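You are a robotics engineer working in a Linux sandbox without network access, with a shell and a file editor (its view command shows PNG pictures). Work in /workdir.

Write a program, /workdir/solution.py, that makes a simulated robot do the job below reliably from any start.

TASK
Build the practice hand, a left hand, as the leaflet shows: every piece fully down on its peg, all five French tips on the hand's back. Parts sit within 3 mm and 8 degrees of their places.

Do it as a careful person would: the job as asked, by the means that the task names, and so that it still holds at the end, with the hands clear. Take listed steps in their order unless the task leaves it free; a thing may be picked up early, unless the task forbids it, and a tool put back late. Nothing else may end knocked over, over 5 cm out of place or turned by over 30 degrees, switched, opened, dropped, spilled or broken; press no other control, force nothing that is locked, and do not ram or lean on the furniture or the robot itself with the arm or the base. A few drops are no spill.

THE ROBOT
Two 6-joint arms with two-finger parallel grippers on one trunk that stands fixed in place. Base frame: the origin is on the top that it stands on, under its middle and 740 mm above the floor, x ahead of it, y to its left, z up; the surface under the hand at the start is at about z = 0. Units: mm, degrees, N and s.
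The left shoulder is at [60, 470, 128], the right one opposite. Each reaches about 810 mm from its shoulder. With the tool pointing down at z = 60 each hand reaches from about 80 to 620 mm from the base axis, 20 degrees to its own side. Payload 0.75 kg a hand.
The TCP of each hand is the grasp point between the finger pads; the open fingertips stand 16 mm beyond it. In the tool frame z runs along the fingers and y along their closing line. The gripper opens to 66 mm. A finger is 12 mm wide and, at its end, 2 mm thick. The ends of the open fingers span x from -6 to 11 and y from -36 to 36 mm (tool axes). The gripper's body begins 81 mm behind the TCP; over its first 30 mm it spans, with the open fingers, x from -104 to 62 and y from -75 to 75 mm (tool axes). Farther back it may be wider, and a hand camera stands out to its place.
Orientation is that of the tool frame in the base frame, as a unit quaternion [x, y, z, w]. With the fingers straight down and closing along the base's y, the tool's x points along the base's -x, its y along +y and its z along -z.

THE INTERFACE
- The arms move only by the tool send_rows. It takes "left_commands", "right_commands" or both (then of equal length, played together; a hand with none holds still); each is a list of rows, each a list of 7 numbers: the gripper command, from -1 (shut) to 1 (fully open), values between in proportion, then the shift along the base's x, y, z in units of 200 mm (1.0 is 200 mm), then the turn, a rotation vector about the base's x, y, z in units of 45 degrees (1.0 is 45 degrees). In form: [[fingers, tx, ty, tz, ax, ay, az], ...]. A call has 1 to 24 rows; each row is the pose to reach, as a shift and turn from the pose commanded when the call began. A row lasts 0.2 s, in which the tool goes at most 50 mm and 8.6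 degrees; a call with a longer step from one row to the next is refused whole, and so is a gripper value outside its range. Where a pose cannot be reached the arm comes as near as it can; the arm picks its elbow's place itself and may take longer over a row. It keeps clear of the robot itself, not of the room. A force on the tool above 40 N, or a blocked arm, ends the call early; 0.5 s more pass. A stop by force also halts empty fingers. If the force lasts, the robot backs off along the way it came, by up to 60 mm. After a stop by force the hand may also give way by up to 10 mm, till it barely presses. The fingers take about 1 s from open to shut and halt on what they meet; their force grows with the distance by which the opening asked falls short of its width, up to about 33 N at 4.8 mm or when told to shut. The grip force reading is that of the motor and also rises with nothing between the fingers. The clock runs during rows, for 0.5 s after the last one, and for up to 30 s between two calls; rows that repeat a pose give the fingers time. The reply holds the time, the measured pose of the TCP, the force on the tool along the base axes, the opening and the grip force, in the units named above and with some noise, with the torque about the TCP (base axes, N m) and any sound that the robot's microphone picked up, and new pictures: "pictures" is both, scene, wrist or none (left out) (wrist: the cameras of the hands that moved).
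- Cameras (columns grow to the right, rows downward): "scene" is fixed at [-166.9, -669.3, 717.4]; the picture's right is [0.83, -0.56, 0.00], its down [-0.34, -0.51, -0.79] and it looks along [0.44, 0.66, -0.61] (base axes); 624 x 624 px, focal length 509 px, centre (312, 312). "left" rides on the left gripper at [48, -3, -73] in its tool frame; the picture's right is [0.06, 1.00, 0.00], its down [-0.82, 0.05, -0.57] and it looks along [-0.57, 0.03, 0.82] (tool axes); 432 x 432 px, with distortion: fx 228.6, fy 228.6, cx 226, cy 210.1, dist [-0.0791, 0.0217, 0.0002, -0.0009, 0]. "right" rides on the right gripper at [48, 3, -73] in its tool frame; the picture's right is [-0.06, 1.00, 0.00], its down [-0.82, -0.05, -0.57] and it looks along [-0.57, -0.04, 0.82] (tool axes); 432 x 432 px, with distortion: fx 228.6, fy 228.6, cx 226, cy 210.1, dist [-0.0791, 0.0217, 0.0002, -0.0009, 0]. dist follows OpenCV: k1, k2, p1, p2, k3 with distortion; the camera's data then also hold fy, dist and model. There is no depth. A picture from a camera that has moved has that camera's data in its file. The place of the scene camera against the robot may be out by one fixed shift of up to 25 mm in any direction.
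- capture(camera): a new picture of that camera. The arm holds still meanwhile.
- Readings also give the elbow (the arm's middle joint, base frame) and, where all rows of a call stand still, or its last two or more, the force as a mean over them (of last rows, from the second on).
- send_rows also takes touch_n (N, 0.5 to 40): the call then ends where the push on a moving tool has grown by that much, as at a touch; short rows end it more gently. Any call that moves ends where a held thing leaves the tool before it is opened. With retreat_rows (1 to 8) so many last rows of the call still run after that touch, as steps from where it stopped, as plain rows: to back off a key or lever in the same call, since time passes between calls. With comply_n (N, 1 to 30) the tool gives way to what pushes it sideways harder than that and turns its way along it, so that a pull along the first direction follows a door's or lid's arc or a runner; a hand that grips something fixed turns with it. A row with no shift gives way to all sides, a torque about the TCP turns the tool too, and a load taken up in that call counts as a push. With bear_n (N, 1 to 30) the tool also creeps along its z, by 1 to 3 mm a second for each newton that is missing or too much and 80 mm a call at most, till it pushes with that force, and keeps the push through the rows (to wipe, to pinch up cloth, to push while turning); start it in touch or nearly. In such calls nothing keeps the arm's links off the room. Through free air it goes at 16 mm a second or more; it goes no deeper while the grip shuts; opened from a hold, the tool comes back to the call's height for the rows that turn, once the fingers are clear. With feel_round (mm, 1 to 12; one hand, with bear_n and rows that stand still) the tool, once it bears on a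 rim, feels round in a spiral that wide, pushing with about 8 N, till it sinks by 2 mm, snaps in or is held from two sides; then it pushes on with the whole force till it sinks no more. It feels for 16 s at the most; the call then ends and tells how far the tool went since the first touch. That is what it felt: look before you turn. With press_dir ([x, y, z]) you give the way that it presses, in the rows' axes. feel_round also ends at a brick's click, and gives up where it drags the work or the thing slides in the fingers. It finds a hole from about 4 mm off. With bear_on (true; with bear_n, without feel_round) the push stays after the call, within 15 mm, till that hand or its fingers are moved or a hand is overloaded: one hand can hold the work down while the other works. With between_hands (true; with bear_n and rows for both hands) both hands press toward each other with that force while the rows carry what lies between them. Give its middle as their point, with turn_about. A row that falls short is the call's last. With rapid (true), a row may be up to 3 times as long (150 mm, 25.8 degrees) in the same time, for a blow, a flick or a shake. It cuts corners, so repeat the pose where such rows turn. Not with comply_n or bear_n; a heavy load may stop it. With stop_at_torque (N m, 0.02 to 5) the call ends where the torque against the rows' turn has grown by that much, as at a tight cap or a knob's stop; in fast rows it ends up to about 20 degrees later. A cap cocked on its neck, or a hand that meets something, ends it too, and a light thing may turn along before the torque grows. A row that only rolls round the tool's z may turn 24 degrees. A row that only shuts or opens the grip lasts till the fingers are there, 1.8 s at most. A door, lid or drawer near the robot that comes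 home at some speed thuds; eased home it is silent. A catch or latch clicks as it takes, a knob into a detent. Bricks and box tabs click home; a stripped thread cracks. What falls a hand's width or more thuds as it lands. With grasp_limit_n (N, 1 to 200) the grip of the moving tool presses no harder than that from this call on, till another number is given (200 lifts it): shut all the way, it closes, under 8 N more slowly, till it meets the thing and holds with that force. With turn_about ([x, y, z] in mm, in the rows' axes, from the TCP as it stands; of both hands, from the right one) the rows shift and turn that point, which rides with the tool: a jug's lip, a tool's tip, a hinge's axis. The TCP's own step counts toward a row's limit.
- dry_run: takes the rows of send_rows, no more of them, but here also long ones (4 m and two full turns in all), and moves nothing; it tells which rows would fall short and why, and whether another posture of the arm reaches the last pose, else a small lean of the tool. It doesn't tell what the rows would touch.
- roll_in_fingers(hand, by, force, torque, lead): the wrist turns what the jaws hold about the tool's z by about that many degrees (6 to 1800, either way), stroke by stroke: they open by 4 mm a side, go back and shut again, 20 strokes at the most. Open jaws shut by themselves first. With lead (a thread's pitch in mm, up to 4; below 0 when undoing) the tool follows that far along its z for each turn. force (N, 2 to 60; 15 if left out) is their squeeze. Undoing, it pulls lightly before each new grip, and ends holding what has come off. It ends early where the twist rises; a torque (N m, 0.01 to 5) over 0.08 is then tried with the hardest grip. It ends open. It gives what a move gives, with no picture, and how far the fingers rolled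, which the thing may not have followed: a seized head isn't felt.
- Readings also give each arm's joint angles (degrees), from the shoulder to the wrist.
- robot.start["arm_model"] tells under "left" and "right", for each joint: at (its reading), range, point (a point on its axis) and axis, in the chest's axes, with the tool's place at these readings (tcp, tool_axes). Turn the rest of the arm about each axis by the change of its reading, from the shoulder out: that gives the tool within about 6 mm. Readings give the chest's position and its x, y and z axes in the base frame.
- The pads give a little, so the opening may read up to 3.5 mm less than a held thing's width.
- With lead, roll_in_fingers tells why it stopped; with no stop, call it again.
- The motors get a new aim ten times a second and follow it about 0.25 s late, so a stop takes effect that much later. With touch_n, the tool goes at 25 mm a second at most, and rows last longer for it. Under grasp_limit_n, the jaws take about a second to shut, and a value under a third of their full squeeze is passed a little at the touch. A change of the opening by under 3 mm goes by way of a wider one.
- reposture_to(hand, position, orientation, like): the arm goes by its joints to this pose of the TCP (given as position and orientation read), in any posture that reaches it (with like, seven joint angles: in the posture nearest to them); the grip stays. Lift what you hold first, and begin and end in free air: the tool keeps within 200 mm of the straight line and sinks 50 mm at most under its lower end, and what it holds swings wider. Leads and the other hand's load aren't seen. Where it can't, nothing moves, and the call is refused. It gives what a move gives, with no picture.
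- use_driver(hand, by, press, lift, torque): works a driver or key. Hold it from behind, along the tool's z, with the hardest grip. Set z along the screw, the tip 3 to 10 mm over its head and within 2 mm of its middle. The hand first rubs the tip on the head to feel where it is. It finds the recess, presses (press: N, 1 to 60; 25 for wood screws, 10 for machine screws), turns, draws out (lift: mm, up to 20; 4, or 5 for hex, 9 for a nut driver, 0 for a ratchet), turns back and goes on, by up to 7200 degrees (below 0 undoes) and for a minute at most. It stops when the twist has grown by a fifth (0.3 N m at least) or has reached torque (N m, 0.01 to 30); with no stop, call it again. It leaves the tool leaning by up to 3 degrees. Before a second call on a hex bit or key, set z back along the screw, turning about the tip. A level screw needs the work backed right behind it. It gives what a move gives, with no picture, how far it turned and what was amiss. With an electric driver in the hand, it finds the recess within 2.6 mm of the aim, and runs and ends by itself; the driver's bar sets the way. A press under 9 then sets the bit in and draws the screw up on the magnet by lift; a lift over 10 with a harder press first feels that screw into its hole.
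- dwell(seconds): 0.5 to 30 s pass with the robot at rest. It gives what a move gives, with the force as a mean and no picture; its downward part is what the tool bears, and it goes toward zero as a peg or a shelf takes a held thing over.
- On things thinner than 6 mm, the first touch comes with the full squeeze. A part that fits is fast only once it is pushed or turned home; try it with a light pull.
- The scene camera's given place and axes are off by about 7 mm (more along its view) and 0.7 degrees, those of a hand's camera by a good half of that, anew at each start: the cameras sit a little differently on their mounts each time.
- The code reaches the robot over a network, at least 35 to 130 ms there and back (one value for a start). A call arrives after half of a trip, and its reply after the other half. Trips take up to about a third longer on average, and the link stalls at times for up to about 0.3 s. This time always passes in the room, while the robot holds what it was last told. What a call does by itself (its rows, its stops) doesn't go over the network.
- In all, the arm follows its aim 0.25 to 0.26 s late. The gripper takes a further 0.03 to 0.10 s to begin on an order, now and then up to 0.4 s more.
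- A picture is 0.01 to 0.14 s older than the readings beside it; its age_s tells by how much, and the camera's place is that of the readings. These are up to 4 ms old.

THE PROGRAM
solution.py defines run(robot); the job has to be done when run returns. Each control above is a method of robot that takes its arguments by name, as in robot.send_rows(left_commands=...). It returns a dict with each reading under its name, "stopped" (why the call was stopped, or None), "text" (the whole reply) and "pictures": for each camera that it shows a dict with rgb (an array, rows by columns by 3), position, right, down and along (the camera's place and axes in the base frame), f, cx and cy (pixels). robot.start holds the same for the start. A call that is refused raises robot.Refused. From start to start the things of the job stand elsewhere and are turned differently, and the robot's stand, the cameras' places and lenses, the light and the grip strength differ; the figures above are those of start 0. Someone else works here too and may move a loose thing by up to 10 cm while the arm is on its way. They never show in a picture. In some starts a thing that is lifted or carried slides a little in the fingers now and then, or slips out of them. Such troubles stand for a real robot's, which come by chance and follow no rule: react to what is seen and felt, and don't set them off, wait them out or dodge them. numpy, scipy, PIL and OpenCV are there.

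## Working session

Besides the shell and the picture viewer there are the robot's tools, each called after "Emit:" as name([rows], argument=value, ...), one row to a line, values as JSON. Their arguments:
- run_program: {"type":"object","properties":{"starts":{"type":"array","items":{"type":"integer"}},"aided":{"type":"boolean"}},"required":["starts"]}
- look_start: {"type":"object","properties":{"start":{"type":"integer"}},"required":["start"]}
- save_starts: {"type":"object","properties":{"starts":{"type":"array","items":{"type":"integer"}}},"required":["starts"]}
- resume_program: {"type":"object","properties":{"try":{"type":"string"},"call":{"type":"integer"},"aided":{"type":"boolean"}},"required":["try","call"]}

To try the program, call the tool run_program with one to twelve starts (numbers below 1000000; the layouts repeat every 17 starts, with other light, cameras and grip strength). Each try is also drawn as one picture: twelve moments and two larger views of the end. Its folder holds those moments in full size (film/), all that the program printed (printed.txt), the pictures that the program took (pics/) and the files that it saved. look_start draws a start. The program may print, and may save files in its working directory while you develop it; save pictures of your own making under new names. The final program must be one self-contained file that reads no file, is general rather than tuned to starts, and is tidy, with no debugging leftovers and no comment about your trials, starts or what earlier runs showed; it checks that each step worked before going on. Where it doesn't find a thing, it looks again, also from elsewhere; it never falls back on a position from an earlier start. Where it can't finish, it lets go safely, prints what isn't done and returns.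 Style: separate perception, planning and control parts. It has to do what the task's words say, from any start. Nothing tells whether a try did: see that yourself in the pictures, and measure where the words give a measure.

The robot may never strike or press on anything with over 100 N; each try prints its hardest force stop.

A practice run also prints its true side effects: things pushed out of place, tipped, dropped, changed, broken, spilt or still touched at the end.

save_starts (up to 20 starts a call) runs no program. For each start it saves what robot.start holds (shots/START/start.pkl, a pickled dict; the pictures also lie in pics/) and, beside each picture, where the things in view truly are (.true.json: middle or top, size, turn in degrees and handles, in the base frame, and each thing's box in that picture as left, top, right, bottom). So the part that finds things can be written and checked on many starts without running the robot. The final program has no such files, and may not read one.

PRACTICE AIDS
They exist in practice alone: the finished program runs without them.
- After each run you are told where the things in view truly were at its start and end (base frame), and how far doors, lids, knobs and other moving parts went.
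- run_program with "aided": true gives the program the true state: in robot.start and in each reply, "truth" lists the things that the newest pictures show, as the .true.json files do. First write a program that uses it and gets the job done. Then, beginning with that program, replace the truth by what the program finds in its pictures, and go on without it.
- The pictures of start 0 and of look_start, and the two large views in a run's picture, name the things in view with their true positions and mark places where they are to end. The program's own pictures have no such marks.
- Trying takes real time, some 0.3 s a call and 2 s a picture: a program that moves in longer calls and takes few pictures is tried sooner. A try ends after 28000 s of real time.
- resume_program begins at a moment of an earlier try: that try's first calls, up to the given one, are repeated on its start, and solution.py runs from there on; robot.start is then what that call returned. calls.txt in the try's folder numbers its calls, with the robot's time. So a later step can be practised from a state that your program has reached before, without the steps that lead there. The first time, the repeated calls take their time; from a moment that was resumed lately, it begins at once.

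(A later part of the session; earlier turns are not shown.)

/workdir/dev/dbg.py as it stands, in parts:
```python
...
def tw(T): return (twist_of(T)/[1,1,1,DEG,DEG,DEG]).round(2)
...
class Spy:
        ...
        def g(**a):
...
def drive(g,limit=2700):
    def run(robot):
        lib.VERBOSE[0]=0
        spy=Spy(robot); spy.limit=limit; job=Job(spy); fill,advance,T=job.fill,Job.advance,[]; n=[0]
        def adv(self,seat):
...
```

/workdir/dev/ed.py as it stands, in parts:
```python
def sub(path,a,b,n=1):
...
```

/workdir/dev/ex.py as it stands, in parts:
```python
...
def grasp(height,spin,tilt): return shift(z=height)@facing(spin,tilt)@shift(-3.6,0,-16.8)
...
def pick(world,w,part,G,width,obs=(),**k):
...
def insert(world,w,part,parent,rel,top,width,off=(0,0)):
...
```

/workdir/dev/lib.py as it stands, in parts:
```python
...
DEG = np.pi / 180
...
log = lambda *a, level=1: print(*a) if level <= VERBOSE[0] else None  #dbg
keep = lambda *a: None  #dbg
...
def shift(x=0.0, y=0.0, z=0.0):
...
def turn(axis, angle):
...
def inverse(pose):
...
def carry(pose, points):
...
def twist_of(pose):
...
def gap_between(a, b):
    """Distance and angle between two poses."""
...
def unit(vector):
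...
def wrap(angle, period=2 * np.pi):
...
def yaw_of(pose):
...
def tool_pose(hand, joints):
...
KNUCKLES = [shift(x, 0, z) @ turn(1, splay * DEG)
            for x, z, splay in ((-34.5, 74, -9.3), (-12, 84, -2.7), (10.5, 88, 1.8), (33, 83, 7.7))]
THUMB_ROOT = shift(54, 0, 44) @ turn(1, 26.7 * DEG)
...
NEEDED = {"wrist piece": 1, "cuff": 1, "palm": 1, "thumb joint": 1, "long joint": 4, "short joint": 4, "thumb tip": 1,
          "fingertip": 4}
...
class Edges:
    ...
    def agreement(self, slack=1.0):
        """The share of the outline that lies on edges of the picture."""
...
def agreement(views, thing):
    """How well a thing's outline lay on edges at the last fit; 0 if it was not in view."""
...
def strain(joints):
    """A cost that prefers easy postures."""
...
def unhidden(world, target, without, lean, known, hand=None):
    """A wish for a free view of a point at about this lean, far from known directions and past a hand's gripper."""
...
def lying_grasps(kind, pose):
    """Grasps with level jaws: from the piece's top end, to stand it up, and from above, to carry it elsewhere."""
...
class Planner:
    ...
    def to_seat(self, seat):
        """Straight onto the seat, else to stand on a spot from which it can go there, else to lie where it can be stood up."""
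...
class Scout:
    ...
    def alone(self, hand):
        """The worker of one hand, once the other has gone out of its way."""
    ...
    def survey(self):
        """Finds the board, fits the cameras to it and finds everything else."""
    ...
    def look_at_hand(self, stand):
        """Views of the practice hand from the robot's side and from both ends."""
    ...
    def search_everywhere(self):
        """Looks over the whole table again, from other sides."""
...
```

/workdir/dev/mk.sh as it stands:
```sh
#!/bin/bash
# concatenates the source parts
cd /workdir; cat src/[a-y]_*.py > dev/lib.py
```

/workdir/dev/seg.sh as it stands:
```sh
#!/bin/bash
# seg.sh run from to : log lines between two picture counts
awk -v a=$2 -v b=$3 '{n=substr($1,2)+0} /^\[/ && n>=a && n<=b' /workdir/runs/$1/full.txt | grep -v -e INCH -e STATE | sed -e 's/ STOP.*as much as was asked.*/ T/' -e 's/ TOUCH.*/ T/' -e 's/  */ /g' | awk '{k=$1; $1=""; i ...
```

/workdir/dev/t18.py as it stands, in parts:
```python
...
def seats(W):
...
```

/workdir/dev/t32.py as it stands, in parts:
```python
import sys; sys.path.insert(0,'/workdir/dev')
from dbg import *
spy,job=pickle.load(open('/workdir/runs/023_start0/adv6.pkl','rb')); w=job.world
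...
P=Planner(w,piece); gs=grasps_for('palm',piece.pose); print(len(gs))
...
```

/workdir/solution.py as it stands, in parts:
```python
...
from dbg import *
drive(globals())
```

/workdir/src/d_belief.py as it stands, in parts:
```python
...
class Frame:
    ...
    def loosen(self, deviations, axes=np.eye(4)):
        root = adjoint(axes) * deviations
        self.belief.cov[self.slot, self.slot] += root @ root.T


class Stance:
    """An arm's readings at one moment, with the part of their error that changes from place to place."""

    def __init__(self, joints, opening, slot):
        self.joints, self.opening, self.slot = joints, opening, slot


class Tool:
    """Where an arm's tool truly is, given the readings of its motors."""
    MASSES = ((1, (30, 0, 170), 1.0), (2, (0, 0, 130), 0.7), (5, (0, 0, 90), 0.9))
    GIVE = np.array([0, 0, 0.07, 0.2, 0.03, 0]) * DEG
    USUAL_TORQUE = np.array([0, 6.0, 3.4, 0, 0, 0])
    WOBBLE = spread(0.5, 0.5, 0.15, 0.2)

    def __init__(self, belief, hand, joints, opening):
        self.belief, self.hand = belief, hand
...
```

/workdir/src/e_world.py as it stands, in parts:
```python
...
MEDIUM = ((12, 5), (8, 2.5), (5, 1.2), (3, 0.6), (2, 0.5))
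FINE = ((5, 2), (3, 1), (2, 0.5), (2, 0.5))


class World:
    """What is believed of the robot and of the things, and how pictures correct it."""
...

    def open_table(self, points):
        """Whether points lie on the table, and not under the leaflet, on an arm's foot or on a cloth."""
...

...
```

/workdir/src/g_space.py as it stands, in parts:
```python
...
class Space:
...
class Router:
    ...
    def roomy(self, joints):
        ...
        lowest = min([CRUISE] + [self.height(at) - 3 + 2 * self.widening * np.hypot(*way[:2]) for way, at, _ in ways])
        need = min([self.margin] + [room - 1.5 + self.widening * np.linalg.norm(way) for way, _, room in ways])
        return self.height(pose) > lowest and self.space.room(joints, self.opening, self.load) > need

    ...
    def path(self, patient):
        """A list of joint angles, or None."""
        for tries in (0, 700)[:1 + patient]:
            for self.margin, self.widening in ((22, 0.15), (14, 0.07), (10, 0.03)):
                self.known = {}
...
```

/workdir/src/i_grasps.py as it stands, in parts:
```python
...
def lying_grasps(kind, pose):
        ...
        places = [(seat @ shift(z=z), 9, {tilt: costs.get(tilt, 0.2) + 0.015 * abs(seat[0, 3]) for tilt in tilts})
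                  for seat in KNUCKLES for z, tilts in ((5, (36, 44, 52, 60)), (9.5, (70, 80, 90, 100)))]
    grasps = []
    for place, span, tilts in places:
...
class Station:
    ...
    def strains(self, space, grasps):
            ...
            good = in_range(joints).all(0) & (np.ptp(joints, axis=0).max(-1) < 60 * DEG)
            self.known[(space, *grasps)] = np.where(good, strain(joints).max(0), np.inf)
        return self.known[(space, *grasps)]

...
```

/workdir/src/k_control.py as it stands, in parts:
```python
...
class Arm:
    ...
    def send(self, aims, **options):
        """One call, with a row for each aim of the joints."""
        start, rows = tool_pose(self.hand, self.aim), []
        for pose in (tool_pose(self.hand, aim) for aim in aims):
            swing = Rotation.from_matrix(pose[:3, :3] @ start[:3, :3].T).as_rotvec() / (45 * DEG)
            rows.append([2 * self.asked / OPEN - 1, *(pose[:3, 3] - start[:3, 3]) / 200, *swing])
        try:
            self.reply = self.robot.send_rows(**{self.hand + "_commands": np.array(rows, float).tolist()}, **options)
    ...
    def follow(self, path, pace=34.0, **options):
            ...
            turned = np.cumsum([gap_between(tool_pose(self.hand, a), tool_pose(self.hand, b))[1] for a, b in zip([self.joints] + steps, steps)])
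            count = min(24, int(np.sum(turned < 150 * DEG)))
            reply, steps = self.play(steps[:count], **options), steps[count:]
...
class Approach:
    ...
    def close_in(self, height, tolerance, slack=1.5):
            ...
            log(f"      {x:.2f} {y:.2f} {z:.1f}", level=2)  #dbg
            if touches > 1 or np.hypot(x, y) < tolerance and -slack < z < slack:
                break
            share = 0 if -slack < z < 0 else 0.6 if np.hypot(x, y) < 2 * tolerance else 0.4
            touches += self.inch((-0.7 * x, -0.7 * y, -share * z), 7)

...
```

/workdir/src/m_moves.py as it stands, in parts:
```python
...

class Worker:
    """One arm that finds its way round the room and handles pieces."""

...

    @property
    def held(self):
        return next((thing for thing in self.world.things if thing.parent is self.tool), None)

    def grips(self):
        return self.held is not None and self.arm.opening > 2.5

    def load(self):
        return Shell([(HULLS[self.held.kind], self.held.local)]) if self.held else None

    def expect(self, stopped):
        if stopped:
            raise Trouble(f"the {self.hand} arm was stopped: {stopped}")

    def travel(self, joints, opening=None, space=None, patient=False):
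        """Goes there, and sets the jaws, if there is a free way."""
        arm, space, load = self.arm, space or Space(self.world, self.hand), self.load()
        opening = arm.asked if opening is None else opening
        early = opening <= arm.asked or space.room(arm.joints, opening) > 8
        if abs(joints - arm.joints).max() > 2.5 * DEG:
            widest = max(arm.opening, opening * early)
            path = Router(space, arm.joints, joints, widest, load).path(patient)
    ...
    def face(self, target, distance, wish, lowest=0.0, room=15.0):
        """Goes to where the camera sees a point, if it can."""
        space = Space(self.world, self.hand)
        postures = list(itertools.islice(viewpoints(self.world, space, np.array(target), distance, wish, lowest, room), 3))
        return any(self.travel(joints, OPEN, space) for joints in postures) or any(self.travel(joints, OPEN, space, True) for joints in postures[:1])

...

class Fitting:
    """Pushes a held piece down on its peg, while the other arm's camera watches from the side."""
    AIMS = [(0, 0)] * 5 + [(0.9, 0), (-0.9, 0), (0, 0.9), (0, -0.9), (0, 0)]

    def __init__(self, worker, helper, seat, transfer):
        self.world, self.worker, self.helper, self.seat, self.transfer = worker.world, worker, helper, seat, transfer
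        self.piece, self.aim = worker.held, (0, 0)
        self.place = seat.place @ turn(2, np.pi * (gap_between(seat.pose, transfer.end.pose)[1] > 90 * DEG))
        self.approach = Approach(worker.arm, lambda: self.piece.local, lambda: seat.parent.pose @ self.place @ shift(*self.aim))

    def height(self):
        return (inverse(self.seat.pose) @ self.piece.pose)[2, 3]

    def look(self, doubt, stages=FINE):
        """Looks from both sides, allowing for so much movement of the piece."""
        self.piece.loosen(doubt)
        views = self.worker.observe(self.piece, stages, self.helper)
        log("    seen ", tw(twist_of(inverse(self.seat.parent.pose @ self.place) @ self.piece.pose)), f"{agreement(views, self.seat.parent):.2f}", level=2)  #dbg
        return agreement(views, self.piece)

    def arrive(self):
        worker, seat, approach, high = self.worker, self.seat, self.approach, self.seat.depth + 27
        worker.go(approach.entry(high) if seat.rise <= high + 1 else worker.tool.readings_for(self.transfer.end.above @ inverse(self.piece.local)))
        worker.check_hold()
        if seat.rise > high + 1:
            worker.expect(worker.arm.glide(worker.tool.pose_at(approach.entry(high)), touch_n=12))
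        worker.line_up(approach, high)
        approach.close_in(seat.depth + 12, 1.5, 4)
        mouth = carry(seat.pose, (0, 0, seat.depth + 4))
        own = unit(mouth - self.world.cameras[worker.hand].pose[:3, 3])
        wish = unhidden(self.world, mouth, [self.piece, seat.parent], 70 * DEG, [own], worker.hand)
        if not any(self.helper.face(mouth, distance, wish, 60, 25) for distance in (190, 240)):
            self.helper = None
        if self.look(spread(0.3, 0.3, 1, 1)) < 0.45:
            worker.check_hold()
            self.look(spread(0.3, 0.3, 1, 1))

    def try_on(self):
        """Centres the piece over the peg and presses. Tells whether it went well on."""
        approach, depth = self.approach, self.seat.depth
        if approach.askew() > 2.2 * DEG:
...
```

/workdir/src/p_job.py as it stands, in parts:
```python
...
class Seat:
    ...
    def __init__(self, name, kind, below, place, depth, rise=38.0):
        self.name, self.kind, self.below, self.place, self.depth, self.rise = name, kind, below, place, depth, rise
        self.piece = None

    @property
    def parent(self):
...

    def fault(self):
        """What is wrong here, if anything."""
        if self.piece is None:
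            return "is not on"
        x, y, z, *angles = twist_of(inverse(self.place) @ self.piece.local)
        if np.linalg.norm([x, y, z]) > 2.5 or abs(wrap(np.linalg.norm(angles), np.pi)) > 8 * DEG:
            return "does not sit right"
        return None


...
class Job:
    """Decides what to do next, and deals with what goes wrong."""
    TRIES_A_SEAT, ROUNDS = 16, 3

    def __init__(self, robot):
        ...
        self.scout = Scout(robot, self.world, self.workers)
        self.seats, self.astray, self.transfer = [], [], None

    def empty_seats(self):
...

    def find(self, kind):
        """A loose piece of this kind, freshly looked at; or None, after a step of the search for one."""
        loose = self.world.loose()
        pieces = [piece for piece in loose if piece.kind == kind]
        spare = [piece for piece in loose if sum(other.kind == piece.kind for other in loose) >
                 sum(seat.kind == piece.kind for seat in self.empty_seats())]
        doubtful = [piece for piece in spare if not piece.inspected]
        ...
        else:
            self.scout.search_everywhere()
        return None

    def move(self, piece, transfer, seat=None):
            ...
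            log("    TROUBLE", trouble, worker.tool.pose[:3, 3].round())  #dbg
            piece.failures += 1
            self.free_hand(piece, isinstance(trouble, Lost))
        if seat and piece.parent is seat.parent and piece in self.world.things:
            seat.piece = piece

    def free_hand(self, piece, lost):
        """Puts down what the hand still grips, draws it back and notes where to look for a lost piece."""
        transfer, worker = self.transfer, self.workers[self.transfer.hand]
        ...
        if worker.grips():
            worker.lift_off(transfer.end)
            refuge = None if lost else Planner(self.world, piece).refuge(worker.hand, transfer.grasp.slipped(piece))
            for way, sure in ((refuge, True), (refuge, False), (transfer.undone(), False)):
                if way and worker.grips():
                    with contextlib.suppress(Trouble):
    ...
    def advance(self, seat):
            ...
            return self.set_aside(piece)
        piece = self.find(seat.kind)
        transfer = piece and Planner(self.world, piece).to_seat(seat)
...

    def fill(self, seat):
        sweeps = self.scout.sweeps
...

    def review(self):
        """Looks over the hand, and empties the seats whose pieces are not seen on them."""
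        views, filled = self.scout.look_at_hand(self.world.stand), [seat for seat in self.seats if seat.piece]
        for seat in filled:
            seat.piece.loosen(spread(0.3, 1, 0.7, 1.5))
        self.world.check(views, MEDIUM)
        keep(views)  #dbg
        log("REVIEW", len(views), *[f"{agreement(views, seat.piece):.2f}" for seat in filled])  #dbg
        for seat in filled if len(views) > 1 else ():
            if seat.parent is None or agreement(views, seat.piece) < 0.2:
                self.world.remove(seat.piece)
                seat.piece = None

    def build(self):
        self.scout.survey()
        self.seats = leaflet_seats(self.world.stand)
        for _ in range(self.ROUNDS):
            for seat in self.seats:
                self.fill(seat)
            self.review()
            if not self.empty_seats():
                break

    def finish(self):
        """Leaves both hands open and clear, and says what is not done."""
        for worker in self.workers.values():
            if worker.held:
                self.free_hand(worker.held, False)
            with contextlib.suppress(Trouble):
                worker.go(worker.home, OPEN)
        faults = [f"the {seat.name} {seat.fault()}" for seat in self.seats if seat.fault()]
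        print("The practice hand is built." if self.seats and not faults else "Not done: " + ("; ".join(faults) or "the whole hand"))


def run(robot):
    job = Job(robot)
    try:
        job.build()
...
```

```bash
cd /workdir; cat dev/ed.py; cat > /tmp/e1.py <<'E'
import sys; sys.path.insert(0,'/workdir/dev')
from ed import sub
sub('d_belief.py','''        self.belief.cov[self.slot, self.slot] += root @ root.T
''','''        self.belief.cov[self.slot, self.slot] += root @ root.T

    def scale(self, factors):
        belief, factors = self.belief, np.broadcast_to(factors, 6)
        belief.mean[self.slot] *= factors
        belief.cov[self.slot] *= factors[:, None]
        belief.cov[:, self.slot] *= factors

    def rattle(self, play, share):
        """Lets the pose change by a share of its play about the anchor."""
        self.scale(np.sqrt(1 - share ** 2))
        self.loosen(share * play)

    def turn_round(self):
        """Gives the same pose axes that are turned by half a turn about z."""
        self.anchor = self.anchor @ turn(2, np.pi)
        self.scale((-1, -1, 1, -1, -1, 1))
''')
sub('e_world.py','''    def open_table(self''','''    def rattle(self, share):
        """Allows for the stand sliding, and the pieces on it moving by a share of their play."""
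        self.stand.loosen(share * spread(0.3, 0, 0, 0.5))
        for thing in self.things:
            if thing.kind in NEEDED and isinstance(thing.parent, Thing):
                thing.rattle(PLAYS.get(thing.kind, FINGER_PLAY), share)

    def open_table(self''')
sub('e_world.py','''FINE = ((5, 2), (3, 1), (2, 0.5), (2, 0.5))
''','''FINE = ((5, 2), (3, 1), (2, 0.5), (2, 0.5))
FINGER_PLAY = spread(0.3, 0.25, 0.7, 2.5)
PLAYS = {"wrist piece": spread(0.3, 0.15, 0.25, 1.3), "palm": spread(0.3, 0.15, 0.25, 1.3), "cuff": spread(1.5, 0.4, 1, 3)}
''')
sub('g_space.py','''        need = min([self.margin] + [room - 1.5 + self.widening * np.linalg.norm(way) for way, _, room in ways])
''','''        need = min([self.margin] + [max(room, room * (1 - far / 30) if room < 0 else 0) - 1.5 + self.widening * far
                                    for way, _, room in ways for far in [np.linalg.norm(way)]])
''')
sub('g_space.py','''        for tries in (0, 700)[:1 + patient]:
''','''        if self.ends[1][1] < -5:
            return None
        for tries in (0, 700)[:1 + patient]:
''')
sub('i_grasps.py','''                  for seat in KNUCKLES for z, tilts in ((5, (36, 44, 52, 60)), (9.5, (70, 80, 90, 100)))]
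''','''                  for seat in (*KNUCKLES, THUMB_ROOT) for z, tilts in ((5, (36, 44, 52, 60)), (9.5, (70, 80, 90, 100)))]
        places.append((shift(z=3), 45, {tilt: 2.5 for tilt in (90, 105, 120)}))
''')
sub('i_grasps.py','''            self.known[(space, *grasps)] = np.where(good, strain(joints).max(0), np.inf)
''','''            unsteady = (5 if self.seat else 2) * np.maximum(0, 55 * DEG - joints[0, :, 4])
            self.known[(space, *grasps)] = np.where(good, strain(joints).max(0) + unsteady, np.inf)
''')
sub('k_control.py','''        start, rows = tool_pose(self.hand, self.aim), []
        for pose in (tool_pose(self.hand, aim) for aim in aims):
''','''        start, rows = tool_pose(self.hand, self.aim), []
        far, angle = gap_between(start, tool_pose(self.hand, aims[0]))
        lead_in = np.linspace(self.aim, aims[0], int(max(far / 45, angle / (8 * DEG))) + 2)[1:-1]
        for pose in (tool_pose(self.hand, aim) for aim in (*lead_in, *aims)):
''')
sub('k_control.py','count = min(24, int','count = min(22, int')
sub('k_control.py','touches += self.inch((-0.7 * x, -0.7 * y, -share * z), 7)','touches += self.inch((-0.7 * x, -0.7 * y, -share * z), 17)')
sub('k_control.py','if touches > 1 or np.hypot','if touches > 2 or np.hypot')
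sub('m_moves.py','''class Worker:
''','''class Shaken(Trouble):
    """The pieces on the stand are not as they were believed to be."""


class Worker:
''')
sub('m_moves.py','''        space = Space(self.world, self.hand)
        for _ in range(2):
''','''        space = Space(self.world, self.hand, parked=True)
        for _ in range(2):
''')
s=open('/workdir/src/m_moves.py').read()
s=s[:s.index('class Fitting:')]+'''class Fitting:
    """Pushes a held piece down on its peg, while the other arm's camera watches from the side."""
    AIMS = [(0, 0)] * 5 + [(0.9, 0), (-0.9, 0), (0, 0.9), (0, -0.9), (0, 0)]

    def __init__(self, worker, helper, seat, transfer):
        self.world, self.worker, self.helper, self.seat, self.transfer = worker.world, worker, helper, seat, transfer
        self.piece, self.aim = worker.held, (0, 0)
        self.place = seat.place @ turn(2, np.pi * (gap_between(seat.pose, transfer.end.pose)[1] > 90 * DEG))
        self.approach = Approach(worker.arm, lambda: self.piece.local, self.goal)

    def goal(self):
        """On the peg, and as little twisted against the stand as the peg's play allows."""
        pose = self.seat.parent.pose @ self.place
        return pose @ shift(*self.aim) @ turn(2, -np.clip(self.seat.twist(pose), -2 * DEG, 2 * DEG))

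    def place_on_seat(self):
        return (inverse(self.seat.pose) @ self.piece.pose)[:3, 3]

    def look(self, doubt, rattle):
        """Looks from both sides, allowing for so much movement of the piece and of those on the stand."""
        self.piece.loosen(doubt)
        self.world.rattle(rattle)
        views = self.worker.observe(self.piece, MEDIUM if rattle > 0.2 else FINE, self.helper)
        log("    seen ", tw(twist_of(inverse(self.seat.parent.pose @ self.place) @ self.piece.pose)), f"{agreement(views, self.seat.parent):.2f}", level=2)  #dbg
        return views

    def look_at_peg(self, doubt, rattle):
        """The same, while the piece hovers. Makes sure of the one below it, and tells how well the piece was seen."""
        views = self.look(doubt, rattle)
        for stages in (MEDIUM, COARSE):
            if agreement(views, self.seat.parent) < 0.35:
                self.world.stand.loosen(spread(2, 0, 0, 3))
                self.world.rattle(1.0)
                self.world.check(views, stages)
                log("    refit", f"{agreement(views, self.seat.parent):.2f}")  #dbg
        if agreement(views, self.seat.parent) < 0.2:
            raise Shaken(f"the {self.seat.below.name} is not seen in its place")
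        return agreement(views, self.piece)

    def arrive(self):
        worker, seat, approach, high = self.worker, self.seat, self.approach, self.seat.depth + 27
        worker.go(approach.entry(high) if seat.rise <= high + 1 else worker.tool.readings_for(self.transfer.end.above @ inverse(self.piece.local)))
        worker.check_hold()
        if seat.rise > high + 1:
            worker.expect(worker.arm.glide(worker.tool.pose_at(approach.entry(high)), touch_n=20))
        worker.line_up(approach, high)
        approach.close_in(seat.depth + 12, 1.5, 4)
        mouth = carry(seat.pose, (0, 0, seat.depth + 4))
        own = unit(mouth - self.world.cameras[worker.hand].pose[:3, 3])
        wish = unhidden(self.world, mouth, [self.piece, seat.parent], 70 * DEG, [own], worker.hand)
        if not any(self.helper.face(mouth, distance, wish, 60, 25) for distance in (190, 240)):
            self.helper = None
        if self.look_at_peg(spread(0.3, 0.3, 1, 1), 0.3) < 0.45:
            worker.check_hold()
            self.look(spread(0.3, 0.3, 1, 1), 0.0)

    def try_on(self):
        """Centres the piece over the peg and presses. Tells whether it went well on."""
        approach, depth = self.approach, self.seat.depth
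        if approach.askew() > 2.2 * DEG:
            approach.close_in(depth + 10, 3, 4)
            self.worker.line_up(approach, depth + 12)
        approach.close_in(depth + 4, 1.0, 2.5)
        self.look_at_peg(spread(0.2, 0.2, 0.5, 0.5), 0.15)
        approach.close_in(depth + 2.5, 0.7, 2)
        log("    gate ", tw(approach.offset()), bool(self.helper))  #dbg
        for force in (6, 8, 12, 16):
            approach.press(force)
            x, y, z = approach.offset()[:3]
            log("    felt ", tw(approach.offset()), bool(approach.arm.reply["stopped"]))  #dbg
            if z < 1.2 or abs(z - depth) < 1.3 and (force > 6 or np.hypot(x, y) > 1):
                break
        self.look(spread(0.5, 1.5, 2, 2), 0.6)
        x, y, z = self.place_on_seat()
        if z < 0.5 * depth or z < 2 and np.hypot(x, y) < 1.3:
            return True
        approach.inch((0, 0, depth + 6 - z), 30)
        self.world.rattle(0.4)
        return False

    def release(self):
        """Lets go. A piece that then does not sit square and fully down is gripped again and set right."""
        worker, piece, seat = self.worker, self.piece, self.seat
        for again in (True, True, False):
            worker.arm.fingers(self.transfer.openings[1])
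            before = twist_of(inverse(seat.parent.pose @ self.place) @ piece.pose)
            piece.put(seat.parent, self.place, spread(0.5 if seat.depth else 1.5, 2, 1.2, 3))
            self.world.belief.mean[piece.slot] = before * (0.5, 0.5, 0.5, 0, 0, 0.5)
            views = self.look(np.zeros(6), 0.4)
            log("    left ", tw(twist_of(inverse(self.place) @ piece.local)), f"{agreement(views, piece):.2f} {seat.twist(piece.pose) / DEG:.1f}")  #dbg
            (x, y, z), twist = self.place_on_seat(), seat.twist(piece.pose)
            if z < 1.5 and np.hypot(x, y) < 2 and abs(twist) < 4.5 * DEG or not again:
                break
            worker.arm.fingers(0)
            piece.put(worker.tool, inverse(worker.tool.pose) @ piece.pose, spread(0.5, 0.5, 1, 2))
            if abs(twist) > 3 * DEG:
                worker.expect(worker.arm.glide(piece.pose @ turn(2, -twist) @ inverse(piece.local)))
            self.approach.press(16)
        worker.back_off()
        if agreement(self.look(spread(0.2, 0.5, 0.5, 1), 0.3), piece) < 0.3:
            raise Lost(f"the {piece.kind} did not stay on")

    def carry_out(self):
        self.arrive()
        for self.aim in self.AIMS:
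            if self.try_on():
                return self.release()
        raise Trouble(f"the {self.piece.kind} does not go on")


'''
open('/workdir/src/m_moves.py','w').write(s)
sub('p_job.py','''        self.piece = None

    @property''','''        self.piece, self.tries, self.sweeps = None, 0, 0

    @property''')
sub('p_job.py','''    def fault(self):
        """What is wrong here, if anything."""
        if self.piece is None:
            return "is not on"
        x, y, z, *angles = twist_of(inverse(self.place) @ self.piece.local)
        if np.linalg.norm([x, y, z]) > 2.5 or abs(wrap(np.linalg.norm(angles), np.pi)) > 8 * DEG:
            return "does not sit right"
        return None
''','''    @property
    def ideal(self):
        """The pose that it would have if no peg had any play."""
        return self.below.ideal @ self.place if self.below else self.piece.pose

    def twist(self, pose):
        """The angle about the peg from the ideal pose, or from that turned round."""
        return wrap(yaw_of(inverse(self.ideal) @ pose), np.pi)

    def fill(self, piece):
        self.piece = piece
        if gap_between(self.place, piece.local)[1] > 90 * DEG:
            piece.turn_round()

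    def fault(self):
        """What is wrong here, if anything."""
        if self.piece is None:
            return "is not on"
        far, angle = gap_between(self.place, self.piece.local)
        return "does not sit right" if far > 3 or max(angle, abs(self.twist(self.piece.pose))) > 8 * DEG else None
''')
sub('p_job.py','''    TRIES_A_SEAT, ROUNDS = 16, 3
''','''    TRIES_A_SEAT, SWEEPS_A_SEAT, SECONDS = 24, 3, 7000
''')
sub('p_job.py','''        self.seats, self.astray, self.transfer = [], [], None
''','''        self.seats, self.astray, self.transfer, self.shaken = [], [], None, False
''')
sub('p_job.py','''    def find(self, kind):
        """A loose piece of this kind, freshly looked at; or None, after a step of the search for one."""
        loose = self.world.loose()
''','''    def find(self, seat):
        """A loose piece for this seat, freshly looked at; or None, after a step of the search for one."""
        loose, kind = self.world.loose(), seat.kind
''')
sub('p_job.py','''                 sum(seat.kind == piece.kind for seat in self.empty_seats())]''','''                 sum(empty.kind == piece.kind for empty in self.empty_seats())]''')
sub('p_job.py','''            self.scout.search_everywhere()
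''','''            seat.sweeps += 1
            self.scout.search_everywhere()
''')
sub('p_job.py','piece = self.find(seat.kind)','piece = self.find(seat)')
sub('p_job.py','''            piece.failures += 1
            self.free_hand(piece, isinstance(trouble, Lost))
        if seat and piece.parent is seat.parent and piece in self.world.things:
            seat.piece = piece
''','''            piece.failures += 1
            self.shaken = isinstance(trouble, Shaken)
            self.free_hand(piece, isinstance(trouble, Lost))
        finally:
            if seat and piece.parent is seat.parent and piece in self.world.things:
                seat.fill(piece)
''')
sub('p_job.py','''            worker.lift_off(transfer.end)
''','''            worker.lift_off(transfer.end)
            with contextlib.suppress(Trouble):
                self.scout.alone(worker.hand)
''')
s=open('/workdir/src/p_job.py').read()
a=s.index('    def fill(self, seat):'); b=s.index('    def finish(self):')
s=s[:a]+'''    def review(self):
        """Looks over the hand, and empties the seats whose pieces are not seen on them."""
        world, filled = self.world, [seat for seat in self.seats if seat.piece]
        views = self.scout.look_at_hand(world.stand)
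        world.stand.loosen(spread(3, 0, 0, 4) * self.shaken)
        world.rattle(0.6)
        world.check(views, COARSE if self.shaken else MEDIUM)
        self.shaken = False
        keep(views)  #dbg
        log("REVIEW", len(views), *[f"{agreement(views, seat.piece):.2f}" for seat in filled])  #dbg
        log("TWIST", *[f"{seat.twist(seat.piece.pose) / DEG:.0f}" for seat in filled])  #dbg
        for seat in filled if len(views) > 1 else ():
            if seat.parent is None or agreement(views, seat.piece) < 0.2:
                world.remove(seat.piece)
                seat.piece = None

    def next_seat(self):
        """The first empty seat that is not given up; or None."""
        return next((seat for seat in self.empty_seats()
                     if seat.parent and seat.tries < self.TRIES_A_SEAT and seat.sweeps < self.SWEEPS_A_SEAT), None)

    def build(self):
        self.scout.survey()
        self.seats = leaflet_seats(self.world.stand)
        while self.next_seat() and max(worker.arm.reply["clock"] for worker in self.workers.values()) < self.SECONDS:
            seat = self.next_seat()
            seat.tries += 1
            try:
                self.advance(seat)
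                if self.shaken or not self.next_seat():
                    self.review()
            except Trouble as trouble:
                print(f"{seat.name}: {trouble}")
                log("    TROUBLE2", trouble)  #dbg
                self.world.forget_views()

'''+s[b:]
open('/workdir/src/p_job.py','w').write(s)
E
python /tmp/e1.py; sed -i 's/job=Job(spy); fill,advance,T=job.fill,Job.advance,\[\]; n=\[0\]/job=Job(spy); advance=Job.advance; n=[0]/' dev/dbg.py; bash dev/mk.sh; OMP_NUM_THREADS=1 python dev/t32.py | tail -12;  python dev/pick.py 023_start1 156 160 -s 1.0
```

```text
def sub(path,a,b,n=1):
    path='/workdir/src/'+path
    s=open(path).read(); assert a in s,(path,a); open(path,'w').write(s.replace(a,b,n))
[-12.   2.  94.] [ 0. -0. -1.] [-0.97 -0.23 -0.  ] 0.1 [19. 36. 77. -2. 69.  5.] [16] 8 -52 -52 None
[11.  2. 97.] [-0.34 -0.05 -0.94] [-0.93 -0.14  0.34] 1.0 [ 15.  54.  44.  -0. 102.   6.] [22, 16] -18 -103 -103 None
[11.  2. 97.] [-0.17 -0.03 -0.98] [-0.97 -0.15  0.17] 0.0 [16. 44. 62. -1. 85.  6.] [22, 16] -5 -83 -83 None
[11.  2. 98.] [-0.  0. -1.] [-0.99 -0.15 -0.  ] 0.1 [16. 36. 76. -2. 69.  7.] [22, 16] 7 -59 -59 None
[11.  2. 98.] [ 0.17  0.03 -0.98] [-0.97 -0.15 -0.17] 0.2 [17. 29. 88. -4. 53.  8.] [22] 6 -40 -40 None
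[34.  2. 92.] [-0.34 -0.02 -0.94] [-0.94 -0.04  0.34] 0.5 [ 12.  52.  49.   1. 100.   9.] [16] -12 -101 -101 None
[34.  2. 92.] [-0.17 -0.01 -0.98] [-0.98 -0.05  0.17] 0.0 [13. 42. 65. -1. 83.  9.] [16] 2 -81 -81 None
[58.  2. 52.] [-0.33  0.1  -0.94] [-0.9   0.27  0.34] 0.2 [ 7. 41. 70.  5. 89. 21.] [19] 8 -67 -67 None
[58.  2. 52.] [-0.33  0.1  -0.94] [ 0.9  -0.27 -0.34] 0.8 [   7.   39.   72.    6.   88. -158.] [19] 8 -42 -42 None
[58.  2. 52.] [-0.17  0.05 -0.98] [-0.94  0.28  0.17] 0.1 [ 9. 33. 81.  2. 76. 23.] [19] 9 -48 -48 None
[58.  2. 52.] [-0.17  0.05 -0.98] [ 0.94 -0.28 -0.17] 0.7 [   9.   32.   83.    2.   75. -157.] [19] 9 -4 -4 None
[58.  2. 53.] [ 0.  0. -1.] [-0.96  0.28 -0.  ] 0.1 [10. 27. 91. -2. 63. 26.] [19] 10 -24 -24 None
```

View /tmp/p.jpg

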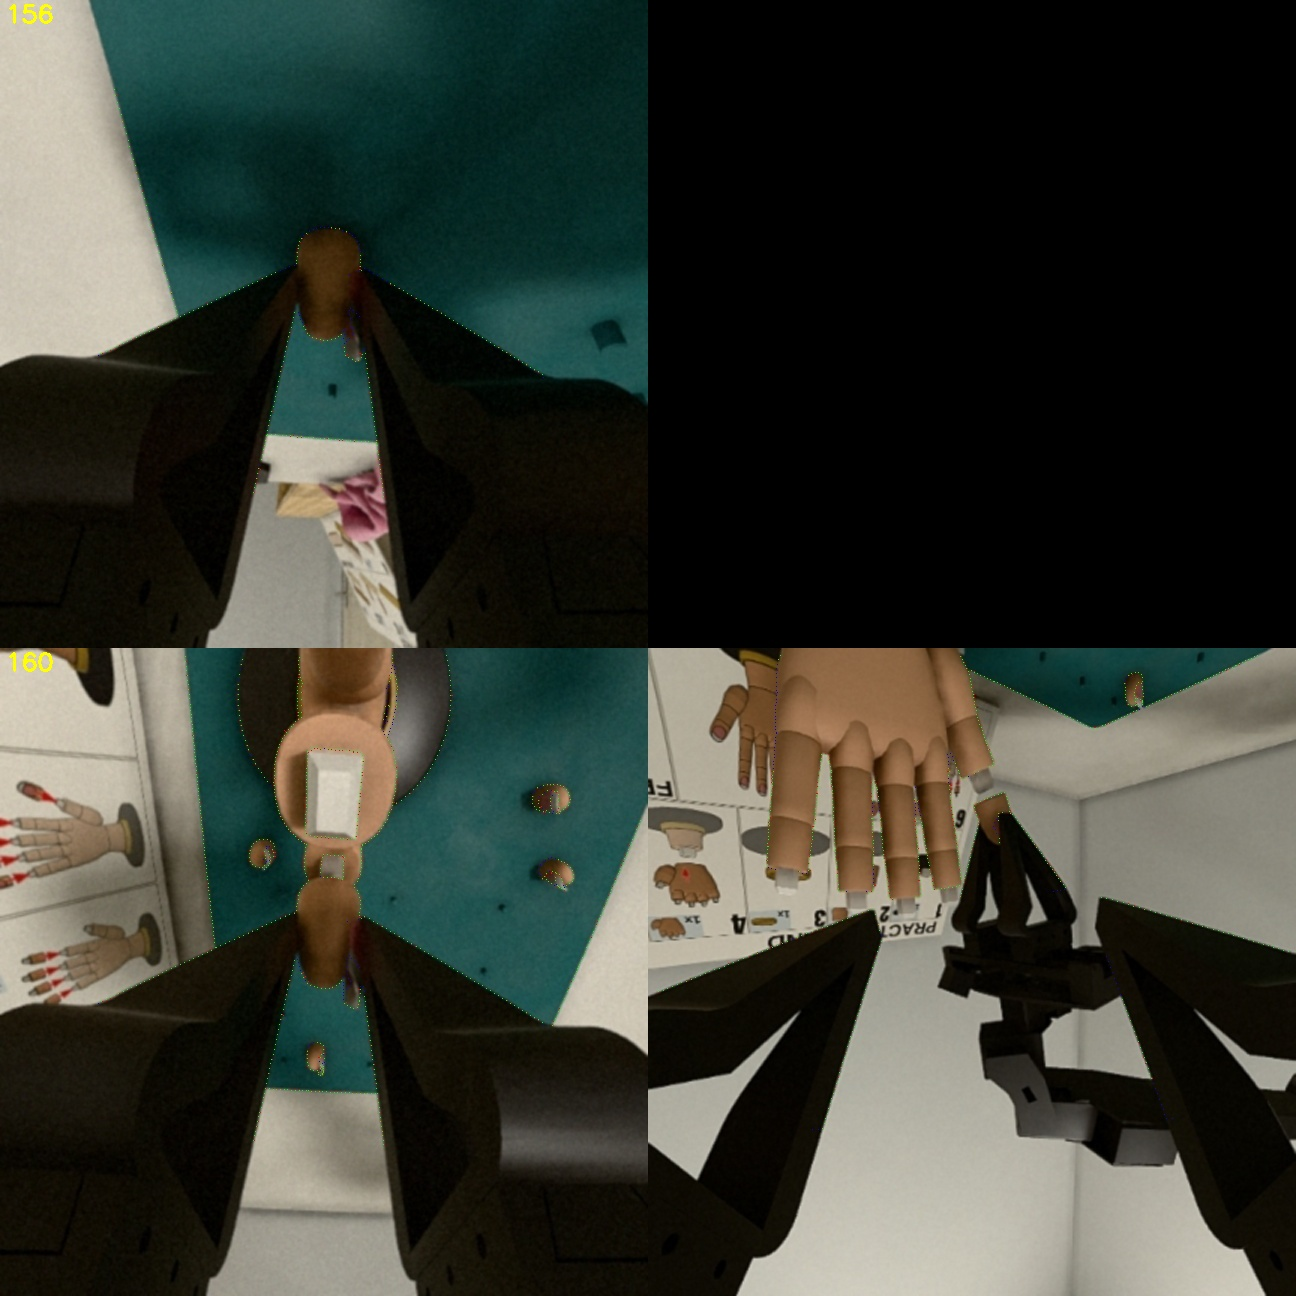

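```bash
cd /workdir; cat >> dev/t32.py <<'E'
print([(round(g.width,1),g.openings) for g in lying_grasps('palm',piece.pose)[-6:]])
t=time.process_time(); tr=P.to_seat(job.seats[2]); print(tr and (tr.hand,tr.cost,carry(tr.grasp.pose,PAD).round(),tr.end.pose[:3,3].round()),time.process_time()-t)
E
OMP_NUM_THREADS=1 python dev/t32.py | tail -2
```

```text
[(np.float32(70.7), []), (np.float32(70.7), []), (np.float32(70.9), []), (np.float32(70.9), []), (np.float32(71.0), []), (np.float32(71.0), [])]
None 0.514700691
```

```bash
cd /workdir; python - <<'E'
import sys; sys.path.insert(0,'/workdir/dev')
from ed import sub
sub('i_grasps.py','''        places.append((shift(z=3), 45, {tilt: 2.5 for tilt in (90, 105, 120)}))
''','')
E
bash dev/mk.sh; sed -i 's/^drive(globals())/drive(globals(),2500)/' solution.py
df -h /workdir | tail -1
```

```text
/dev/vda        252G  4.3G   77G   6% /
```

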